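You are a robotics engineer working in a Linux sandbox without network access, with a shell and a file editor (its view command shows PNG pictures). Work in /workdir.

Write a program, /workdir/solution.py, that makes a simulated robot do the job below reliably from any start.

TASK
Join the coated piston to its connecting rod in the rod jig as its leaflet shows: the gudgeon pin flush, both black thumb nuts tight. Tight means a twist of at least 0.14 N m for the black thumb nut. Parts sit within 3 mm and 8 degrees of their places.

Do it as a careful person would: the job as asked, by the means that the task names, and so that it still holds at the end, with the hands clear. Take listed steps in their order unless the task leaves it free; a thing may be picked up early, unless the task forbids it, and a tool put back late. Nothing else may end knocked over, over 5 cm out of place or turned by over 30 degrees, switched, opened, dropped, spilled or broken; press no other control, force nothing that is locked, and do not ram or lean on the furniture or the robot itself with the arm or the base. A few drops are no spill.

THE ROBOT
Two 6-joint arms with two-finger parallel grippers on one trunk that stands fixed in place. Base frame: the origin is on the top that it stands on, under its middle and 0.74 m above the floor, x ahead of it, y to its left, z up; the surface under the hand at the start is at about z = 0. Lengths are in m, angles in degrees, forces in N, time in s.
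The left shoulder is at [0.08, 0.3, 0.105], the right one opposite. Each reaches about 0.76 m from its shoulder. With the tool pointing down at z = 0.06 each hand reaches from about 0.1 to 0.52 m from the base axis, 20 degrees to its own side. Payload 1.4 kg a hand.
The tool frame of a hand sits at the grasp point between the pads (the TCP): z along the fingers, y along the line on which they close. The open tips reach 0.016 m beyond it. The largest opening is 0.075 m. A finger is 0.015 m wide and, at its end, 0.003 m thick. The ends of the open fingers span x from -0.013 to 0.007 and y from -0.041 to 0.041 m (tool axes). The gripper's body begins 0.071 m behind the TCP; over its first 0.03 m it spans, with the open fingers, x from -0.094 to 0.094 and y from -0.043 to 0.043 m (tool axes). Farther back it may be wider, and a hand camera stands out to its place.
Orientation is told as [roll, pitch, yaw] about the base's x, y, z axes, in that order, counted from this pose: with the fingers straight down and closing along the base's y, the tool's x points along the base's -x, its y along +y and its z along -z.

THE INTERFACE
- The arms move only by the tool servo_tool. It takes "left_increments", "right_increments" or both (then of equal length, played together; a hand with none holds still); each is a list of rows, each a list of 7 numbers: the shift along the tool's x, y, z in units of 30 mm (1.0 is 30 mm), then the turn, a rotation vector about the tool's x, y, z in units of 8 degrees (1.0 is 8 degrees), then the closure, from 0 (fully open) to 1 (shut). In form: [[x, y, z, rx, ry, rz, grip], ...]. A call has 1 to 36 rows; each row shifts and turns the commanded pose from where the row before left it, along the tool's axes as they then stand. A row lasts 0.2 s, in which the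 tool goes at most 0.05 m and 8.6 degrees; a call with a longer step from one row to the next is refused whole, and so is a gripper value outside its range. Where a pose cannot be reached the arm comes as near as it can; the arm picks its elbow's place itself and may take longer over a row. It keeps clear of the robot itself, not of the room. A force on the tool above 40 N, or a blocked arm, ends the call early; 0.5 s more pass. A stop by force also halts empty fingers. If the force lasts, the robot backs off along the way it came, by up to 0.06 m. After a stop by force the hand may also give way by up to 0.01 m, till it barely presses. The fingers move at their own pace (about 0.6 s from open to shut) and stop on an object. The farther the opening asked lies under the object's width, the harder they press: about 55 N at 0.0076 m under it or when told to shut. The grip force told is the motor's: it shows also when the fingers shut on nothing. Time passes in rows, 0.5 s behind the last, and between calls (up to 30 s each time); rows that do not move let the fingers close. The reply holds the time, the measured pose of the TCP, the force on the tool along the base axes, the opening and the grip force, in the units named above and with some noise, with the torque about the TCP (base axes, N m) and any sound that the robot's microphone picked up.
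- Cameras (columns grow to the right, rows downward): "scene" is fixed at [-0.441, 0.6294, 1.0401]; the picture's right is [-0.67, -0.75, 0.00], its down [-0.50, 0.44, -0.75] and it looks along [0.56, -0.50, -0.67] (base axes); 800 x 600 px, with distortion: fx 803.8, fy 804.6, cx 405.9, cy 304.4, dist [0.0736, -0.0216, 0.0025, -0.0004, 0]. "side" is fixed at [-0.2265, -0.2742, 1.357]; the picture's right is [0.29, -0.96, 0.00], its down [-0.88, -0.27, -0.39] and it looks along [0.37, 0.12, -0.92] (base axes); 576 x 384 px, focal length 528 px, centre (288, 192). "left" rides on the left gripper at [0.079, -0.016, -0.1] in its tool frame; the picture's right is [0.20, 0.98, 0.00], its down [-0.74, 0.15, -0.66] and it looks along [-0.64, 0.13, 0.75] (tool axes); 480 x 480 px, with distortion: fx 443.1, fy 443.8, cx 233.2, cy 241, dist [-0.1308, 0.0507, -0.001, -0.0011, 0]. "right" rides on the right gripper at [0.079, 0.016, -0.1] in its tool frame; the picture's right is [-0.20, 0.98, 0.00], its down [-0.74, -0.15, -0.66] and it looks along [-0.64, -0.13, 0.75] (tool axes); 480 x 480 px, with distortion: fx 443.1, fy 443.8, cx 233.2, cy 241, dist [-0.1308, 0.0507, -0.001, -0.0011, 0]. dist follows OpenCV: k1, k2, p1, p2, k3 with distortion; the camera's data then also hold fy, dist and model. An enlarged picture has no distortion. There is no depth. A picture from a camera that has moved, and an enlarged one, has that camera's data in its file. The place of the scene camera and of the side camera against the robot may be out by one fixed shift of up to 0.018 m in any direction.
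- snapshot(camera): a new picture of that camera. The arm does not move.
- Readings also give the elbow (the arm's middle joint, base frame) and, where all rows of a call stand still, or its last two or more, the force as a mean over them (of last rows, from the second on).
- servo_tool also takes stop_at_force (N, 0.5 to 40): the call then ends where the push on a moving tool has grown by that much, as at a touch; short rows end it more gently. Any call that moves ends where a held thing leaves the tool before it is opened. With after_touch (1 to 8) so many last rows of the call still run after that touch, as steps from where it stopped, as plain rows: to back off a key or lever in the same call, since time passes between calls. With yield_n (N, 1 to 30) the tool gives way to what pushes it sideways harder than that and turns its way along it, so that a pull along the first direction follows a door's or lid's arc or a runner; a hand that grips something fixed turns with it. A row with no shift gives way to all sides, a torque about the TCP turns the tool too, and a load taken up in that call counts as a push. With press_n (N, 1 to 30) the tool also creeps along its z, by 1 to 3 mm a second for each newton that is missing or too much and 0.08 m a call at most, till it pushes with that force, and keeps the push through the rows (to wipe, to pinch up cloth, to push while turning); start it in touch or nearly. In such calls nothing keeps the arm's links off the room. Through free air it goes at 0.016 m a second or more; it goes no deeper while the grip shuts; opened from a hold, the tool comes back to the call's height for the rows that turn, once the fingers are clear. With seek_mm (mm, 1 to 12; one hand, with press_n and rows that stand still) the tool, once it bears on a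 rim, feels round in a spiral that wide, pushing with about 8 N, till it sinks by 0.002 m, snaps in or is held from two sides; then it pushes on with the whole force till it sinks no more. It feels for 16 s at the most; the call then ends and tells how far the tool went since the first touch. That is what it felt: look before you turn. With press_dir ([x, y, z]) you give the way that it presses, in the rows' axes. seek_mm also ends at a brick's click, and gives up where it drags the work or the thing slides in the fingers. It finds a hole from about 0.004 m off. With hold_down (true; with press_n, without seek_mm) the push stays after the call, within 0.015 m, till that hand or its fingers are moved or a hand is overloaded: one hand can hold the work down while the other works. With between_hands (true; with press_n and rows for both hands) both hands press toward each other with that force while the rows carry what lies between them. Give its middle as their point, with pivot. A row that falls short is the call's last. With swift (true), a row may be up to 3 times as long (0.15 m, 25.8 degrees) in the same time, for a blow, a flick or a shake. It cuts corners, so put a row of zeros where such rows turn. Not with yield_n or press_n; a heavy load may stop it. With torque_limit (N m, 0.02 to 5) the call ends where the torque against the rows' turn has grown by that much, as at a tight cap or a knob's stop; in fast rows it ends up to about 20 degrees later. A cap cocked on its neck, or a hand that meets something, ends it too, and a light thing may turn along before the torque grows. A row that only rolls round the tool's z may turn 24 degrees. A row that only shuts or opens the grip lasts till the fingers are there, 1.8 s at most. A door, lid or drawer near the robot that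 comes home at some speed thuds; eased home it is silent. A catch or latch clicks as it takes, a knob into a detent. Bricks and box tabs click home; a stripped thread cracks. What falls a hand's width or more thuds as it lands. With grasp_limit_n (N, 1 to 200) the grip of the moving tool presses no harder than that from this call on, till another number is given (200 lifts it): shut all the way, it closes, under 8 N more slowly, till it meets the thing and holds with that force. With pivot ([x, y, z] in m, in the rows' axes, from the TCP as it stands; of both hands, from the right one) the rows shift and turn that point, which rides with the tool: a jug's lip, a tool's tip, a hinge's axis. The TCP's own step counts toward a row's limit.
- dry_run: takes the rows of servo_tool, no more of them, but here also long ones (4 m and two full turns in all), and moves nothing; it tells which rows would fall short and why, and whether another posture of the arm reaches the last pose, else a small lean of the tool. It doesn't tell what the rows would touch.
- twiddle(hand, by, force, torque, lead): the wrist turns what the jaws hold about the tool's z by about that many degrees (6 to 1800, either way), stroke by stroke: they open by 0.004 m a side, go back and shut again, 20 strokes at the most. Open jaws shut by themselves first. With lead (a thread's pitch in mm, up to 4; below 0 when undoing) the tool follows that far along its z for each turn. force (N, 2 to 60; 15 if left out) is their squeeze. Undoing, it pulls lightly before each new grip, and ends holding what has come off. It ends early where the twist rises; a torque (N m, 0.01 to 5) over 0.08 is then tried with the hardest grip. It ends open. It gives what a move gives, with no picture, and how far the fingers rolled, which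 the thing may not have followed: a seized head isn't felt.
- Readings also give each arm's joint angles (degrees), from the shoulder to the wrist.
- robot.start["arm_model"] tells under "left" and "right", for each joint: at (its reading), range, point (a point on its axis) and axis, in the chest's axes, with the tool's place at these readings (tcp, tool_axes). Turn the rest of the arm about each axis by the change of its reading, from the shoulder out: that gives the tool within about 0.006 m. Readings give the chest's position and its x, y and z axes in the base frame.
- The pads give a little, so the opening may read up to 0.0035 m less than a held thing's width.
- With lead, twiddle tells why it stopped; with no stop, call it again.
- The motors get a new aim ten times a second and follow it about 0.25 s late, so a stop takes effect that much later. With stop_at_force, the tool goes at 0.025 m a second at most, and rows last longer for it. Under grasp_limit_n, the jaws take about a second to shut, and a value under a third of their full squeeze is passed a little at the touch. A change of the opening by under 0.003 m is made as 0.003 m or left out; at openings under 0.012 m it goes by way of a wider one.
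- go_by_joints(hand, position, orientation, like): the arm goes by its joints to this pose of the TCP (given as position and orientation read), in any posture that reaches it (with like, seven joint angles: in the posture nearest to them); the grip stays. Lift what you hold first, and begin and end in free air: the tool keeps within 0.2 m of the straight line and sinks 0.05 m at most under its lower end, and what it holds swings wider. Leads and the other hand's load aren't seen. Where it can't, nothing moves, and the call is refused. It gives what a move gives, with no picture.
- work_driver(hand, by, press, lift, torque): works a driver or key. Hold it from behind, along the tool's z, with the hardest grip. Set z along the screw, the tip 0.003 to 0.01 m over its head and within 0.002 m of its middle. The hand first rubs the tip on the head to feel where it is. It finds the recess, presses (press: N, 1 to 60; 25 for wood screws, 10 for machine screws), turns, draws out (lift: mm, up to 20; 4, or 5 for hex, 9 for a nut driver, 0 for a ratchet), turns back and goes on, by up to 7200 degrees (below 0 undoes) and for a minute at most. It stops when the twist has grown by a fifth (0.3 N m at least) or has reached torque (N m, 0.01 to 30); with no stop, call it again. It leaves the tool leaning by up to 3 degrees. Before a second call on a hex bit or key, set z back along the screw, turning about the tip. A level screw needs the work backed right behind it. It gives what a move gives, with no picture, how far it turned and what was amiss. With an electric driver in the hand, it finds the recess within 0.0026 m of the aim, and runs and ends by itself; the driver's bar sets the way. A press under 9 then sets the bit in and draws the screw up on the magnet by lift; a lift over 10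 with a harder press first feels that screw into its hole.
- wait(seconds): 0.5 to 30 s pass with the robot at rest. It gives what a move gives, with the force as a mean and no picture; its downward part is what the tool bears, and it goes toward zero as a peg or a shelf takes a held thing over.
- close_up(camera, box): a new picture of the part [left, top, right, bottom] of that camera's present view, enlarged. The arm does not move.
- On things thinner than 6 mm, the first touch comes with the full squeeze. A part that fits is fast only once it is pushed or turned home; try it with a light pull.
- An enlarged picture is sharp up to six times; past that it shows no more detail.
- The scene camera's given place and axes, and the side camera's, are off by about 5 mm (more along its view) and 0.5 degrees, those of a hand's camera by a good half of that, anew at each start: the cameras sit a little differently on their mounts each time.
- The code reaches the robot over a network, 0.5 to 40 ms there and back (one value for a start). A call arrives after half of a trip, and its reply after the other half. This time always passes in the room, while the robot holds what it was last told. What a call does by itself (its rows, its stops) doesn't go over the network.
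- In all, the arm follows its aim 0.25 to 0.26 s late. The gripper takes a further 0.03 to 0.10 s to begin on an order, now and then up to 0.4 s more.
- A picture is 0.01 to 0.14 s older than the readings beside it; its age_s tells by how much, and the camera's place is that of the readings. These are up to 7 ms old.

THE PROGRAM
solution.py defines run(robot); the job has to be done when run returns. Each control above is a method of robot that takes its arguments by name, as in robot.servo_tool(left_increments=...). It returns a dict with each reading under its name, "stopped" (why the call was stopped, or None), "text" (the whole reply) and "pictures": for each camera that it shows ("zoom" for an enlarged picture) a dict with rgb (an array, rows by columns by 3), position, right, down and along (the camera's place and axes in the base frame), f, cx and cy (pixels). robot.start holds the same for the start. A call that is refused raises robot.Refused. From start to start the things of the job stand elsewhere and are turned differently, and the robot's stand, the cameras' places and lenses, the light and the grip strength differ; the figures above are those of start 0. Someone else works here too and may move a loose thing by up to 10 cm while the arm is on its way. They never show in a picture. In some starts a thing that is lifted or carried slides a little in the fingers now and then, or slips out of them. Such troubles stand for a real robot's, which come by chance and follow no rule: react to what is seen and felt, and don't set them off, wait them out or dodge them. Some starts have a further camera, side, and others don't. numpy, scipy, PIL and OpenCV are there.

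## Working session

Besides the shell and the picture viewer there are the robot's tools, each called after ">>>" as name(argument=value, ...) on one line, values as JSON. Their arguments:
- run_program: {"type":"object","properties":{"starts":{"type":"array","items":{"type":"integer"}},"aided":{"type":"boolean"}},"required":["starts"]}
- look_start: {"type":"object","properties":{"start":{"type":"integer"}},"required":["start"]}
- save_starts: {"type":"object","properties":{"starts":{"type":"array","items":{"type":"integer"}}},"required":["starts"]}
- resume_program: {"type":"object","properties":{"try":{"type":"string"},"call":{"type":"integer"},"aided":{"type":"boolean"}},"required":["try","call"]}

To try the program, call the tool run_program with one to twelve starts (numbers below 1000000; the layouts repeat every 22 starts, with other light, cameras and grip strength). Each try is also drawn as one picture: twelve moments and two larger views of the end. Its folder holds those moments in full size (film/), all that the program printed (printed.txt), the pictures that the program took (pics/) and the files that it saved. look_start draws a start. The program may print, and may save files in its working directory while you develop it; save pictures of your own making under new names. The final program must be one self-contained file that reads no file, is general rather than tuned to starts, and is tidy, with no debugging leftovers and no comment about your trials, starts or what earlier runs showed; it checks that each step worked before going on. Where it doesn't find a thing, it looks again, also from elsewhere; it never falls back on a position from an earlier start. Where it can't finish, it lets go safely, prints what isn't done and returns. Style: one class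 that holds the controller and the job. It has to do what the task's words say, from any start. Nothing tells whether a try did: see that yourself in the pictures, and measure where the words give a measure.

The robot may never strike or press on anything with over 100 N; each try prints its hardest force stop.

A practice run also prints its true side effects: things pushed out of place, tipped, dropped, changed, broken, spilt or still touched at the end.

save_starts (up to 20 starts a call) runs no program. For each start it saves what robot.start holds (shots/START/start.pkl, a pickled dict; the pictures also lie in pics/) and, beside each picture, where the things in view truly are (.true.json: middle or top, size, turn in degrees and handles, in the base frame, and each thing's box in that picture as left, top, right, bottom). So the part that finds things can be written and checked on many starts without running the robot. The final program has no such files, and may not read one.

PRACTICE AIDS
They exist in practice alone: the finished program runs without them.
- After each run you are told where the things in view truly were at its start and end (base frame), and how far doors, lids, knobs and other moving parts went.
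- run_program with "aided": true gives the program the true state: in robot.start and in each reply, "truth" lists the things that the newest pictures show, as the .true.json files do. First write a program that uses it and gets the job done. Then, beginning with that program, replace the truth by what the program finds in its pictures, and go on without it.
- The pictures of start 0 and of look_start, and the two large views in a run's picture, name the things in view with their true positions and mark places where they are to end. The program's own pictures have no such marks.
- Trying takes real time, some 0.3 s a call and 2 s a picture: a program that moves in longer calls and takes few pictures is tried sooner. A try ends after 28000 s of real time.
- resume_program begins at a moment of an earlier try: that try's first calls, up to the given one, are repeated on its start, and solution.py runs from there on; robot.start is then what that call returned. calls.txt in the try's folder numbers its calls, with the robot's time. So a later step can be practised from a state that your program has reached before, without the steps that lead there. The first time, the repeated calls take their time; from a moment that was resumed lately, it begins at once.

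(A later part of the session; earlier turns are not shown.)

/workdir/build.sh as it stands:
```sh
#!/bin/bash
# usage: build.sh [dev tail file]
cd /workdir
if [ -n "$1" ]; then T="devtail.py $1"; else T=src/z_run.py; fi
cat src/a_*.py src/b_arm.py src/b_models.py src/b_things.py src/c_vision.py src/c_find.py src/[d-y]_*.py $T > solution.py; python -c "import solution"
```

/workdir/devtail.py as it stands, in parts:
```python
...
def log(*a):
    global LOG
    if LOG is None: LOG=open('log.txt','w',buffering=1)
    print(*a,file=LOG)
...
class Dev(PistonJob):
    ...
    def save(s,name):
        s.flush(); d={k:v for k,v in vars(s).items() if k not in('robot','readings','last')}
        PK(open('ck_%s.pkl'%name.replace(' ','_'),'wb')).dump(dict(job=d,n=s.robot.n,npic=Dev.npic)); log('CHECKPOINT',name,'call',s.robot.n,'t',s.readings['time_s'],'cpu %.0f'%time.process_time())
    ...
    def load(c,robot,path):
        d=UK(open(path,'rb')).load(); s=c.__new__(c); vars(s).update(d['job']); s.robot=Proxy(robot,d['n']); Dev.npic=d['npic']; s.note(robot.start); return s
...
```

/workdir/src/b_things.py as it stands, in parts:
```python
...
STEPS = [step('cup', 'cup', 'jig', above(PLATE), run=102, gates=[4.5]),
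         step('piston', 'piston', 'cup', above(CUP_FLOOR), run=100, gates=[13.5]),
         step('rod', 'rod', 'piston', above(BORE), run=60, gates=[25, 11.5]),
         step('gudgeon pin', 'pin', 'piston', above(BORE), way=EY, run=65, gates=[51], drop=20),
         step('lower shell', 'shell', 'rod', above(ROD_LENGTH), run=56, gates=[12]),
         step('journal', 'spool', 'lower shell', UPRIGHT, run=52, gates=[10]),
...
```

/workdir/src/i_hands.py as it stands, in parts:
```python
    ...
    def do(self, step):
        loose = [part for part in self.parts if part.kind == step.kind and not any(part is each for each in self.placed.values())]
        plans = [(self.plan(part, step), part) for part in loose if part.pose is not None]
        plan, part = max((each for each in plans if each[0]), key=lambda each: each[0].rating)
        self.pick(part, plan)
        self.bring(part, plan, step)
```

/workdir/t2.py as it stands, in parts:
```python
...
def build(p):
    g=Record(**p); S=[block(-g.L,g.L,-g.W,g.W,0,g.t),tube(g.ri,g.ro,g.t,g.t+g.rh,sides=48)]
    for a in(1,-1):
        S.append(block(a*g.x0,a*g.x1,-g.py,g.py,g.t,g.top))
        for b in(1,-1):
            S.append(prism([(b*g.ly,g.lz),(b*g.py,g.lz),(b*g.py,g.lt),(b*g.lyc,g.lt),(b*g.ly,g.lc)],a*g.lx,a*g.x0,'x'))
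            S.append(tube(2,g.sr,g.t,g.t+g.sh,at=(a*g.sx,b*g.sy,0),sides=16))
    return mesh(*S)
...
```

```bash
cd /workdir && cat > mk.sh <<'E'
#!/bin/bash
# mk.sh RUN_START CHECKPOINT FROM TO  -> builds a resume program, prints the call number
cat > dev_r.py <<F
@guarded
def run(robot,box):
    j=Dev.load(robot,'/workdir/runs/$1/ck_$2.pkl'); box.append(j)
    for st in STEPS[$3:$4]:
        j.step=st; j.do(st); j.save(st.name)
F
./build.sh dev_r.py; grep "CHECKPOINT ${2//_/ } " runs/$1/log.txt
E
chmod +x mk.sh; ./mk.sh 014_start0 survey 0 2
```

```text
CHECKPOINT survey call 48 t 116.9 cpu 19
```

>>> resume_program(try="014_start0", call=48)

```text
start 0: the program ran to its end; ended at 400 s after 270 calls; force stops 0; side effects: none; picture: runs/016_start0/film.png
truly, at the start (base frame, m): 
truly, at the end (base frame, m): 
cpu 17
```

```bash
cd /workdir && cut -c1-150 runs/016_start0/log.txt
```

```text
plan cup right 17.5 tilts [14, 15] tcp [-2.57 -0.69 21.95] z [ 0.25  0.07 -0.97] x [-0.93 -0.25 -0.26] 1.8s
  grip right 69.2 -> 69.0 0.1
  #26 r   cup 0.72/521 9.5
  settle True 3 2.3 -> [ 0.13  0.27 -0.25 | 0.19 -0.18  0.23] F [1.6, 1.5, 0.2]
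  #27 r   cup 0.70/501 4.0
  settle True 11 2.2 -> [-0.18  0.37 -0.52 | 0.04 -0.06  0.25] F [1.4, 1.7, -0.1]
  #28 r   cup 0.73/492 1.5
  settle True 1 0.9 -> [ 0.02 -0.07 -0.56 | 0.02  0.11  0.11] F [-1.0, -1.6, 0.2]
  grip right 0.0 -> 57.1 14.2
  #29 r   cup 0.73/465 0.7
  #30 l [-3.43 -0.12 103.84 | 1.12  0.25  0.22]  jig 0.72/557 4.8 cup 0.59/233 4.8
  #31 r [-3.52  1.08 103.95 | 0.31  0.26  0.38]  jig 0.72/494 1.5 cup 0.74/460 3.0
  settle True 1 1.5 -> [-0.04 -0.18  1.10 | 0.15 -0.13 -0.05] F [0.0, 0.3, 0.7]
  #32 l [ 0.10 -0.02 100.88 | 0.36  0.12  0.10]  jig 0.71/544 0.5 cup 0.59/239 1.3
  #33 r [ 0.09  0.24 100.83 |-0.12  0.12  0.18]  jig 0.74/508 0.7 cup 0.74/465 2.4
  #34 l [-2.78 -4.01  2.48 |-1.09  0.94 -0.08]  jig 0.67/810 0.5 cup 0.69/228 4.6
  #35 r [-2.86 -1.67  4.00 |-0.85  1.07  0.05]  jig 0.70/489 2.6 cup 0.70/157 1.2
  settle False 12 3.3 -> [ 0.54 -1.25  0.01 |-0.04  0.04 -0.11] F [-1.0, -0.9, -1.1]
  #36 l [ 0.50 -0.00  4.89 |-0.16  0.02 -0.04]  jig 0.68/801 0.7 cup 0.69/239 4.3
  #37 r [ 0.49  0.01  4.78 |-0.02  0.18 -0.00]  jig 0.71/537 0.3 cup 0.73/144 1.0
  settle True 7 0.6 -> [-0.07 -0.17  0.13 | 0.09 -0.05  0.03] F [-0.2, 0.0, -0.5]
  #38 l [-0.81 -0.11  3.43 |-0.32  0.04 -0.05]  jig 0.67/812 0.2 cup 0.68/243 2.7
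  #39 r [-0.88  0.99  4.11 |-0.16  0.17  0.06]  jig 0.49/536 1.1 cup 0.70/133 0.8
  settle False 12 1.4 -> [ 0.41 -0.42  0.58 | 0.18 -0.27 -0.16] F [1.0, -0.6, -0.1]
  #40 l [ 0.52 -0.10  4.26 |-0.23  0.11  0.03]  jig 0.68/807 0.2 cup 0.68/234 3.5
  #41 r [ 0.51 -0.33  3.99 |-0.10  0.24 -0.07]  jig 0.71/531 0.5 cup 0.71/150 0.8
  settle False 12 0.8 -> [-0.40  0.70  0.33 | 0.05 -0.04  0.06] F [-1.8, -1.0, -0.9]
  #42 l [-0.44 -1.07  3.11 |-0.32 -0.02 -0.05]  jig 0.68/815 0.3 cup 0.68/250 2.4
  #43 r [-0.46 -1.04  3.12 |-0.31  0.14 -0.06]  !jig 0.30/730 0.6 cup 0.63/156 0.7
  settle False 12 1.8 -> [ 0.75  0.86  1.50 | 0.13 -0.19  0.11] F [1.0, -0.6, -1.6]
  #44 l [-0.55 -1.25  3.05 |-0.21  0.06 -0.23]  jig 0.69/809 0.2 cup 0.69/246 2.0
  #45 r [-0.57 -1.25  3.03 |-0.18  0.22 -0.24]  !jig 0.43/749 1.5 cup 0.65/160 0.7
  settle False 12 2.0 -> [-0.44  0.50  0.12 | 0.09  0.06 -0.27] F [0.6, 0.4, -0.3]
  settle True 9 1.3 -> [ 0.17 -0.12  0.19 | 0.06 -0.07 -0.09] F [1.6, 1.8, -0.2]
  settle True 5 1.1 -> [ 0.23  0.15 -0.11 | 0.09 -0.05 -0.08] F [-0.7, -1.8, -2.4]
  settle True 6 1.4 -> [-0.11  0.19 -0.20 | 0.03 -0.05  0.01] F [1.8, 1.5, 0.1]
  #46 l [ 0.31 -0.59  0.83 |-0.02 -0.14 -0.03]  jig 0.68/793 0.1 cup 0.64/172 2.0
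  #47 r [ 0.24  0.88  1.54 | 0.28 -0.12  0.02]  jig 0.69/535 1.5 cup 0.67/139 0.6
  #48 l [ 0.36 -0.11  0.31 |-0.03 -0.12 -0.15]  jig 0.67/780 0.1 cup 0.68/158 2.7
  #49 r [ 0.31  0.35  0.43 | 0.13 -0.04 -0.13]  jig 0.69/532 0.4 cup 0.69/125 0.7
  grip right 65.2 -> 65.3 0.1
  #50 l [ 0.45 -1.57 -0.59 |-0.15 -0.08  0.03]  jig 0.70/906 0.1 cup 0.69/357 2.6
  #51 r [ 0.25  0.20  0.47 | 0.19  0.10 -0.27]  jig 0.66/681 0.8 cup 0.66/141 2.1
CHECKPOINT cup call 190 t 261.6 cpu 7
plan piston right 21.5 tilts [15, 15] tcp [-4.01  0.   46.38] z [ 0.26  0.   -0.97] x [-0.97  0.   -0.26] 0.5s
  grip right 62.0 -> 61.3 0.0
  #52 r   piston 0.52/797 9.5
  settle True 4 3.6 -> [ 0.14 -0.32 -0.03 | 0.25 -0.30 -0.13] F [1.5, 1.6, -0.3]
  #53 r   piston 0.54/734 3.2
  settle True 11 1.0 -> [-0.16  0.16  0.41 | 0.14 -0.14 -0.02] F [0.0, -1.6, -0.1]
  #54 r   piston 0.56/682 2.5
  settle True 2 1.5 -> [ 0.13  0.03  0.20 | 0.12 -0.10 -0.05] F [0.1, -0.4, -0.5]
  grip right 0.0 -> 51.5 26.4
  #55 r   piston 0.56/694 0.6
  #56 l [-3.93  0.09 101.59 |-0.56  1.01 -0.17]  jig 0.63/358 4.5 piston 0.48/219 4.3
  #57 r [-3.91  2.32 101.43 |-0.42  0.91 -0.05]  jig 0.75/289 2.2 cup 0.69/129 1.6 piston 0.52/685 1.8
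  settle True 3 5.0 -> [ 0.84 -0.53 -0.35 | 0.22 -0.11  0.49] F [-1.4, -2.0, -2.3]
  #58 l [-0.25  0.59 98.79 |-0.42 -0.06 -0.48]  jig 0.64/312 0.5 piston 0.60/221 2.3
  #59 r [ 0.00  0.05 99.11 |-0.50 -0.16 -0.47]  jig 0.75/292 0.7 cup 0.68/129 1.3 piston 0.52/686 1.5
  #60 l [-3.69 -0.24 13.27 |-0.53  0.64 -0.20]  jig 0.69/1026 1.0 cup 0.67/131 1.9 piston 0.61/328 1.7
  #61 r [-3.81  0.18 13.25 |-0.57  0.71 -0.10]  jig 0.68/924 0.8 cup 0.67/53 0.8 piston 0.47/287 0.4
  settle True 10 3.6 -> [ 0.20  0.03 -0.04 | 0.07 -0.03 -0.04] F [1.6, 1.1, -0.4]
  #62 l [ 0.06  0.21 12.01 |-0.21  0.12  0.03]  jig 0.68/1008 0.5 cup 0.64/165 1.2 piston 0.61/351 1.8
  #63 r [ 0.09 -0.42 11.90 |-0.14  0.12 -0.06]  jig 0.65/761 0.9 cup 0.64/77 0.4 piston 0.54/291 0.7
  settle True 4 1.7 -> [-0.14  0.07  0.12 | 0.14  0.08 -0.04] F [0.6, 0.0, -1.0]
  #64 l [ 0.60 -0.02 14.88 |-0.02 -0.32 -0.07]  jig 0.68/1013 0.4 cup 0.67/167 1.7 piston 0.61/329 1.6
  #65 r [ 0.53 -0.29 14.70 |-0.07 -0.25 -0.07]  jig 0.67/771 0.8 cup 0.66/73 0.3 piston 0.47/322 0.5
  settle False 12 1.3 -> [ 0.61  0.35  0.88 | 0.07 -0.16 -0.02] F [0.4, 1.0, -1.9]
  #66 l [-1.32 -0.63 11.94 |-0.55  0.56  0.04]  jig 0.68/1011 0.2 cup 0.67/163 2.1 piston 0.61/348 1.2
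  #67 r [-1.34 -0.38 11.96 |-0.45  0.60  0.03]  jig 0.65/745 0.5 cup 0.63/76 0.1 piston 0.56/267 1.1
  settle False 12 1.9 -> [ 1.53  0.40  0.91 | 0.16 -0.20 -0.02] F [-2.3, -0.8, -3.4]
  #68 l [-1.77 -0.32 12.19 |-0.24  0.22 -0.02]  jig 0.70/1026 0.3 cup 0.69/163 2.2 piston 0.59/342 1.3
  #69 r [-1.80 -0.24 12.19 |-0.13  0.26 -0.02]  jig 0.65/754 0.2 cup 0.61/68 0.2 piston 0.57/257 0.3
  settle False 12 2.2 -> [-0.30  0.47 -0.65 |-0.07  0.03  0.06] F [-0.7, 1.0, -1.2]
  #70 l [-0.13 -0.25 15.15 | 0.18  0.04  0.02]  jig 0.68/1021 0.2 cup 0.70/175 2.1 piston 0.61/337 1.1
  #71 r [-0.23  0.39 15.19 | 0.19  0.06  0.07]  jig 0.68/743 0.9 cup 0.62/72 0.4 piston 0.48/318 0.5
  settle True 6 1.7 -> [ 0.04  0.07 -0.02 | 0.01 -0.15  0.08] F [2.0, 1.8, 0.2]
  settle False 12 1.3 -> [-0.12  0.18 -0.12 |-0.09  0.05  0.10] F [-1.1, -0.5, -1.5]
  #72 l [ 0.29 -0.13 11.80 |-0.01  0.00 -0.17]  jig 0.68/1013 0.5 cup 0.67/163 2.2 piston 0.64/343 0.9
  #73 r [ 0.44 -0.62 11.90 |-0.05 -0.06 -0.16]  jig 0.64/768 0.6 cup 0.60/79 0.1 piston 0.52/256 0.2
  #74 l [-0.62  0.00  3.98 |-0.46  0.47 -0.01]  jig 0.68/966 0.1 cup 0.62/164 0.4 piston 0.58/260 1.7
  #75 r [-0.66 -1.26  3.57 |-0.50  0.64 -0.13]  jig 0.66/755 1.5 cup 0.60/82 0.5 piston 0.46/161 0.1
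  grip right 58.0 -> 58.5 0.0
  #76 l [-0.13  0.80 -0.19 |-0.64  0.13  1.76]  jig 0.71/1007 0.1 cup 0.71/141 1.2 piston 0.57/554 4.6
  #77 r [-0.30  1.11 -0.25 |-0.44  0.21  1.58]  jig 0.70/967 0.8 cup 0.67/74 0.4 piston 0.52/394 1.8
CHECKPOINT piston call 318 t 399.7 cpu 17
```

```bash
cd /workdir && wc -l src/*.py *.py && ls runs | tail -20
```

```text
   179 src/a_geom.py
    94 src/b_arm.py
    67 src/b_models.py
   162 src/b_things.py
   161 src/c_find.py
   209 src/c_vision.py
   243 src/f_move.py
   235 src/g_look.py
   106 src/h_parts.py
   195 src/i_hands.py
    24 camu.py
    81 dev0.py
    13 dev1.py
     5 dev2.py
    19 dev3.py
     5 dev_r.py
     9 devlib.py
    71 devtail.py
    70 dv.py
    41 kin.py
    12 mont.py
    25 off.py
    39 parts_p.py
     9 plot.py
    13 showp.py
  1727 solution.py
     4 sub.py
    29 t1.py
    11 t10.py
     9 t11.py
    16 t12.py
    24 t13.py
    12 t14.py
    19 t15.py
    15 t16.py
    27 t17.py
     8 t18.py
     7 t19.py
    18 t2.py
    29 t20.py
    12 t21.py
     5 t22.py
    13 t23.py
     3 t24.py
     8 t25.py
     9 t26.py
     5 t27.py
    21 t28.py
    21 t3.py
    24 t4.py
    24 t5.py
    14 t6.py
    12 t7.py
     8 t8.py
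    20 t9.py
  4241 total
012_start8
012_start9
013_start0
013_start1
013_start10
013_start12
013_start14
013_start16
013_start17
013_start19
013_start2
013_start3
013_start4
013_start8
014_start0
014_start1
014_start3
014_start4
015_start0
016_start0
```

```bash
cd /workdir && cat src/a_geom.py src/b_arm.py
```

```text
from functools import cache
from itertools import product
from types import SimpleNamespace as Record

import cv2
import numpy as np
from scipy.linalg import block_diag
from scipy.ndimage import maximum_filter
from scipy.sparse.csgraph import dijkstra
from scipy.spatial import ConvexHull, cKDTree
from scipy.spatial.transform import Rotation

MM = 1e-3
DEG = np.pi / 180
EX, EY, EZ = np.eye(3)
DOWN = np.diag([-1.0, 1.0, -1.0])


# ---------------------------------------------------------------- poses

def rotation(vector):
    return cv2.Rodrigues(np.asarray(vector, float))[0]


def rotation_vector(matrix):
    return Rotation.from_matrix(matrix[:3, :3]).as_rotvec()


def frame(position=(0, 0, 0), axes=None):
    pose = np.eye(4)
    pose[:3, 3] = position
    if axes is not None:
        pose[:3, :3] = axes
    return pose


def turned(axis, degrees):
    return frame(axes=rotation(np.asarray(axis) * degrees * DEG))


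def inverse(pose):
    return np.linalg.inv(pose)


def carry(pose, points):
    if pose.ndim == 2:
        return np.asarray(points) @ pose[:3, :3].T + pose[:3, 3]
    return points @ pose[..., :3, :3].swapaxes(-1, -2) + pose[..., None, :3, 3]


def twist_pose(twist):
    return frame(twist[:3], rotation(twist[3:]))


def pose_twist(pose):
    return np.r_[pose[:3, 3], rotation_vector(pose)]


def twist_effects(pose, point):
    """How a point moves and turns in the room for a twist in the axes of a pose."""
    axes = pose[:3, :3].T
    return np.r_[np.c_[axes, 0 * axes], np.c_[np.cross(axes, point - pose[:3, 3]), axes]].T


def gap_at(point, pose, goal):
    """The shift of a point, and the turn, that take a pose to a goal."""
    return pose_twist(frame(-point) @ goal @ inverse(pose) @ frame(point))


def axes_along(z):
    x = unit(np.cross(np.eye(3)[np.argmin(np.abs(z))], z))
    return np.c_[x, np.cross(unit(z), x), unit(z)]


def unit(vectors):
    return vectors / (np.linalg.norm(vectors, axis=-1, keepdims=True) + 1e-15)


def angle_between(a, b):
    return np.degrees(np.arccos(np.clip(unit(a) @ unit(b), -1, 1)))


# ---------------------------------------------------------------- meshes (dimensions in mm)

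def triangulate(polygon):
    """Cuts a simple polygon into triangles, ear by ear."""
    def area(a, b, c):
        return (b[0] - a[0]) * (c[1] - a[1]) - (b[1] - a[1]) * (c[0] - a[0])

    left, triangles = list(range(len(polygon))), []
    sign = np.sign(sum(area(polygon[0], polygon[i - 1], polygon[i]) for i in left))
    while len(left) > 2:
        for i in range(len(left)):
            corner = [left[i - 2], left[i - 1], left[i]]
            a, b, c = (polygon[k] for k in corner)
            others = (polygon[k] for k in left if k not in corner)
            if sign * area(a, b, c) > 1e-9 and not any(
                    min(sign * area(a, b, p), sign * area(b, c, p), sign * area(c, a, p)) > -1e-9 for p in others):
                break
        triangles.append(corner)
        left.remove(corner[1])
    return triangles


def sweep(sections, outline=None):
    """A solid through a row of cross-sections: capped if their outline is given, else a ring."""
    m, n = sections.shape[:2]
    faces = []
    for i, j in product(range(m if outline is None else m - 1), range(n)):
        a, b, c, d = i * n + j, i * n + (j + 1) % n, (i + 1) % m * n + (j + 1) % n, (i + 1) % m * n + j
        faces += [[a, b, c], [a, c, d]]
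    if outline is not None:
        for a, b, c in triangulate(outline):
            faces += [[c, b, a], [k + (m - 1) * n for k in (a, b, c)]]
    return sections.reshape(-1, 3) * MM, np.array(faces)


def prism(outline, start, end, axis='y'):
    """Draws an outline along an axis; the outline is given in the two other coordinates."""
    sections = [np.insert(np.array(outline, float), 'xyz'.index(axis), at, axis=1) for at in (start, end)]
    return sweep(np.array(sections), outline)


def block(x0, x1, y0, y1, z0, z1):
    return prism([(x0, z0), (x1, z0), (x1, z1), (x0, z1)], y0, y1)


def lathe(profile, axis='z', at=(0, 0, 0), arc=None, sides=32):
    """Turns a (radius, length) profile about an axis, all round or over an arc in degrees."""
    radius, length = np.array(profile, float).T
    angles = np.linspace(*arc, sides // 2 + 1) if arc else np.arange(sides) * 360 / sides
    sections = [np.insert(np.outer(radius, [np.cos(a), np.sin(a)]), 'xyz'.index(axis), length, axis=1)
                for a in angles * DEG]
    return sweep(np.array(sections) + at, profile if arc else None)


def tube(inner, outer, start, end, **where):
    return lathe([(inner, start), (outer, start), (outer, end), (inner, end)], **where)


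def hull(points):
    points = np.array(points, float) * MM
    faces = ConvexHull(points).simplices
    a, b, c = points[faces].transpose(1, 0, 2)
    inward = np.sum(np.cross(b - a, c - a) * (a - points.mean(0)), axis=1) < 0
    faces[inward] = faces[inward, ::-1]
    return points, faces


def mesh(*solids):
    """Joins solids and lists the edges that can show in a picture: creases and possible outlines."""
    points, faces = np.zeros((0, 3)), np.zeros((0, 3), int)
    for solid_points, solid_faces in solids:
        if np.linalg.det(solid_points[solid_faces]).sum() < 0:
            solid_faces = solid_faces[:, ::-1]
        points, faces = np.r_[points, solid_points], np.r_[faces, solid_faces + len(points)]
    a, b, c = points[faces].transpose(1, 0, 2)
    normals = np.cross(b - a, c - a)
    areas = np.linalg.norm(normals, axis=1) / 2
    faces, normals, areas = faces[areas > 1e-12], unit(normals[areas > 1e-12]), areas[areas > 1e-12]
    ends = np.sort(np.stack([faces, np.roll(faces, -1, axis=1)], axis=2).reshape(-1, 2), axis=1)
    order = np.lexsort(ends.T)
    shared = np.flatnonzero((ends[order[1:]] == ends[order[:-1]]).all(1))
    edges, sides = ends[order[shared]], np.c_[order[shared], order[shared + 1]] // 3
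    bend = np.sum(normals[sides[:, 0]] * normals[sides[:, 1]], axis=1)
    keep = bend < np.cos(1 * DEG)
    low, high = points.min(0), points.max(0)
    return Record(points=points, faces=faces, normals=normals, areas=areas, edges=edges[keep], sides=sides[keep],
                  crease=bend[keep] < np.cos(32 * DEG), middle=(low + high) / 2, clouds={},
                  radius=np.linalg.norm(points - (low + high) / 2, axis=1).max())


def surface_points(shape, spacing):
    """Points spread over a mesh, about a spacing apart, with its corners."""
    rng = np.random.default_rng(0)
    count = int(6 * shape.areas.sum() / spacing ** 2)
    chosen = shape.faces[rng.choice(len(shape.faces), count, p=shape.areas / shape.areas.sum())]
    points = np.r_[shape.points, np.einsum('ij,ijk->ik', rng.dirichlet([1, 1, 1], count), shape.points[chosen])]
    return points[np.unique(np.round(points / spacing), axis=0, return_index=True)[1]]


# ---------------------------------------------------------------- the arms

HANDS = ('left', 'right')
OTHER = {'left': 'right', 'right': 'left'}
WIDEST = 0.075
ARM_BASE = {'left': frame((0.06, 0.3, 0)), 'right': frame((0.06, -0.3, 0))}
SHOULDER, UPPER_ARM, FOREARM, WRIST = np.array([[20, 0, 105], [0, 0, 264], [245, 0, 60], [74, 0, 0]]) * MM
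FLANGE_TO_TOOL = frame((166.3 * MM, 0, -44 * MM), rotation(90 * DEG * EY))
JOINT_AXES = (2, 1, 1, 1, 2, 0)
JOINT_LOW = np.array([-147, -87, -87, -88, -87, -117]) * DEG
JOINT_HIGH = np.array([147, 117, 84, 88, 87, 117]) * DEG
LEVERS = np.array([0.35, 0.4, 0.35, 0.25, 0.18, 0.13])
FRICTION = np.array([0.55, 1.3, 0.9, 0.8, 0.8, 0.8]) * DEG
LAG = np.array([0.35, 1.1, 1.0, 0.65, 0.7, 0.55]) * DEG
PULSE_GAIN = 0.35
BACK_OFF, LIFT, PICK_GAP, RELEASE_GAP = np.array([45, 40, 5, 3]) * MM
FINE_WEIGHTS = np.array([1, 1, 1, 0.03, 0.03, 0.03])

# What sightings teach about an arm: its joints' offsets and their play, its base's shift and its camera's mount.
OFFSETS, PLAY, SHIFT, MOUNT = slice(0, 6), slice(6, 12), slice(12, 15), slice(15, 21)
ARM_DOUBT = np.r_[np.array([2, 1, 1, 4, 1.5, 1.5]) * DEG, [0.25 * DEG] * 6, 0.02, 0.02, 0.001, [0.4 * MM] * 3, [0.3 * DEG] * 3]
PARKED = np.array([0, -15, -5, 80, 0, 0]) * DEG


def link_frames(base, joints):
    """The frames of the six links and of the tool, for any array of joint angles."""
    joints = np.asarray(joints)
    pose, frames = base, []
    for k, origin in enumerate((np.zeros(3), SHOULDER, UPPER_ARM, FOREARM, WRIST, np.zeros(3))):
        step = np.tile(frame(origin), joints.shape[:-1] + (1, 1))
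        a, b = (JOINT_AXES[k] + 1) % 3, (JOINT_AXES[k] + 2) % 3
        step[..., a, a] = step[..., b, b] = np.cos(joints[..., k])
        step[..., b, a] = np.sin(joints[..., k])
        step[..., a, b] = -step[..., b, a]
        pose = pose @ step
        frames.append(pose)
    return frames + [pose @ FLANGE_TO_TOOL]


def forward(base, joints):
    return link_frames(base, joints)[-1]


def backward(base, tools):
    """The joint angles, elbow up, for any array of tool poses; not numbers where out of reach."""
    flange = inverse(base) @ tools @ inverse(FLANGE_TO_TOOL)
    x, y, z = np.moveaxis(flange[..., :3, 3], -1, 0)
    turn = np.arctan2(y, x)
    cos, sin = np.cos(turn)[..., None], np.sin(turn)[..., None]
    ahead = cos * flange[..., 0, :3] + sin * flange[..., 1, :3]
    aside = cos * flange[..., 1, :3] - sin * flange[..., 0, :3]
    pitch = np.arctan2(-flange[..., 2, 0], ahead[..., 0])
    out = np.hypot(x, y) - SHOULDER[0] - WRIST[0] * np.cos(pitch)
    up = z - SHOULDER[2] + WRIST[0] * np.sin(pitch)
    upper, fore, span = UPPER_ARM[2], np.linalg.norm(FOREARM), np.hypot(out, up)
    with np.errstate(invalid='ignore'):
        shoulder = np.arctan2(out, up) - np.arccos((span ** 2 + upper ** 2 - fore ** 2) / (2 * span * upper))
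    slope = np.arctan2(upper * np.cos(shoulder) - up, out - upper * np.sin(shoulder))
    slope += np.arctan2(FOREARM[2], FOREARM[0])
    return np.stack([turn, shoulder, slope - shoulder, pitch - slope, np.arcsin(np.clip(aside[..., 0], -1, 1)),
                     np.arctan2(-aside[..., 2], aside[..., 1])], axis=-1)


def joint_margin(joints):
    """Degrees to the nearest end of a joint's range; a stretched elbow counts as one."""
    margins = np.minimum(joints - JOINT_LOW, JOINT_HIGH - joints) / DEG
    return np.nan_to_num(np.minimum(margins.min(-1), joints[..., 2] / DEG + 60), nan=-99)


def joint_effects(base, joints, point):
    """How a point of the hand moves and turns for each joint: a column of six for each."""
    frames = link_frames(base, joints)
    axes = np.array([frames[k][:3, JOINT_AXES[k]] for k in range(6)])
    return np.c_[np.cross(axes, point - np.array([each[:3, 3] for each in frames[:6]])), axes].T


def read_tool(readings, hand):
    axes = Rotation.from_euler('xyz', readings[hand + '_orientation'], degrees=True).as_matrix()
    return frame(readings[hand + '_position'], axes @ DOWN)


def backed(tools, length):
    """Tool poses drawn back: straight up, unless they lean far."""
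    moved = np.array(tools)
    moved[..., :3, 3] += length * np.where(tools[..., 2:3, 2] < -0.89, EZ, -tools[..., :3, 2])
    return moved


def joint_steps(start, goal, length):
    """Joint angles from start to goal, in steps that move the hand by about a length."""
    count = int(np.abs((goal - start) * LEVERS).sum() / length) + 1
    return np.linspace(start, goal, count + 1)[1:]
```

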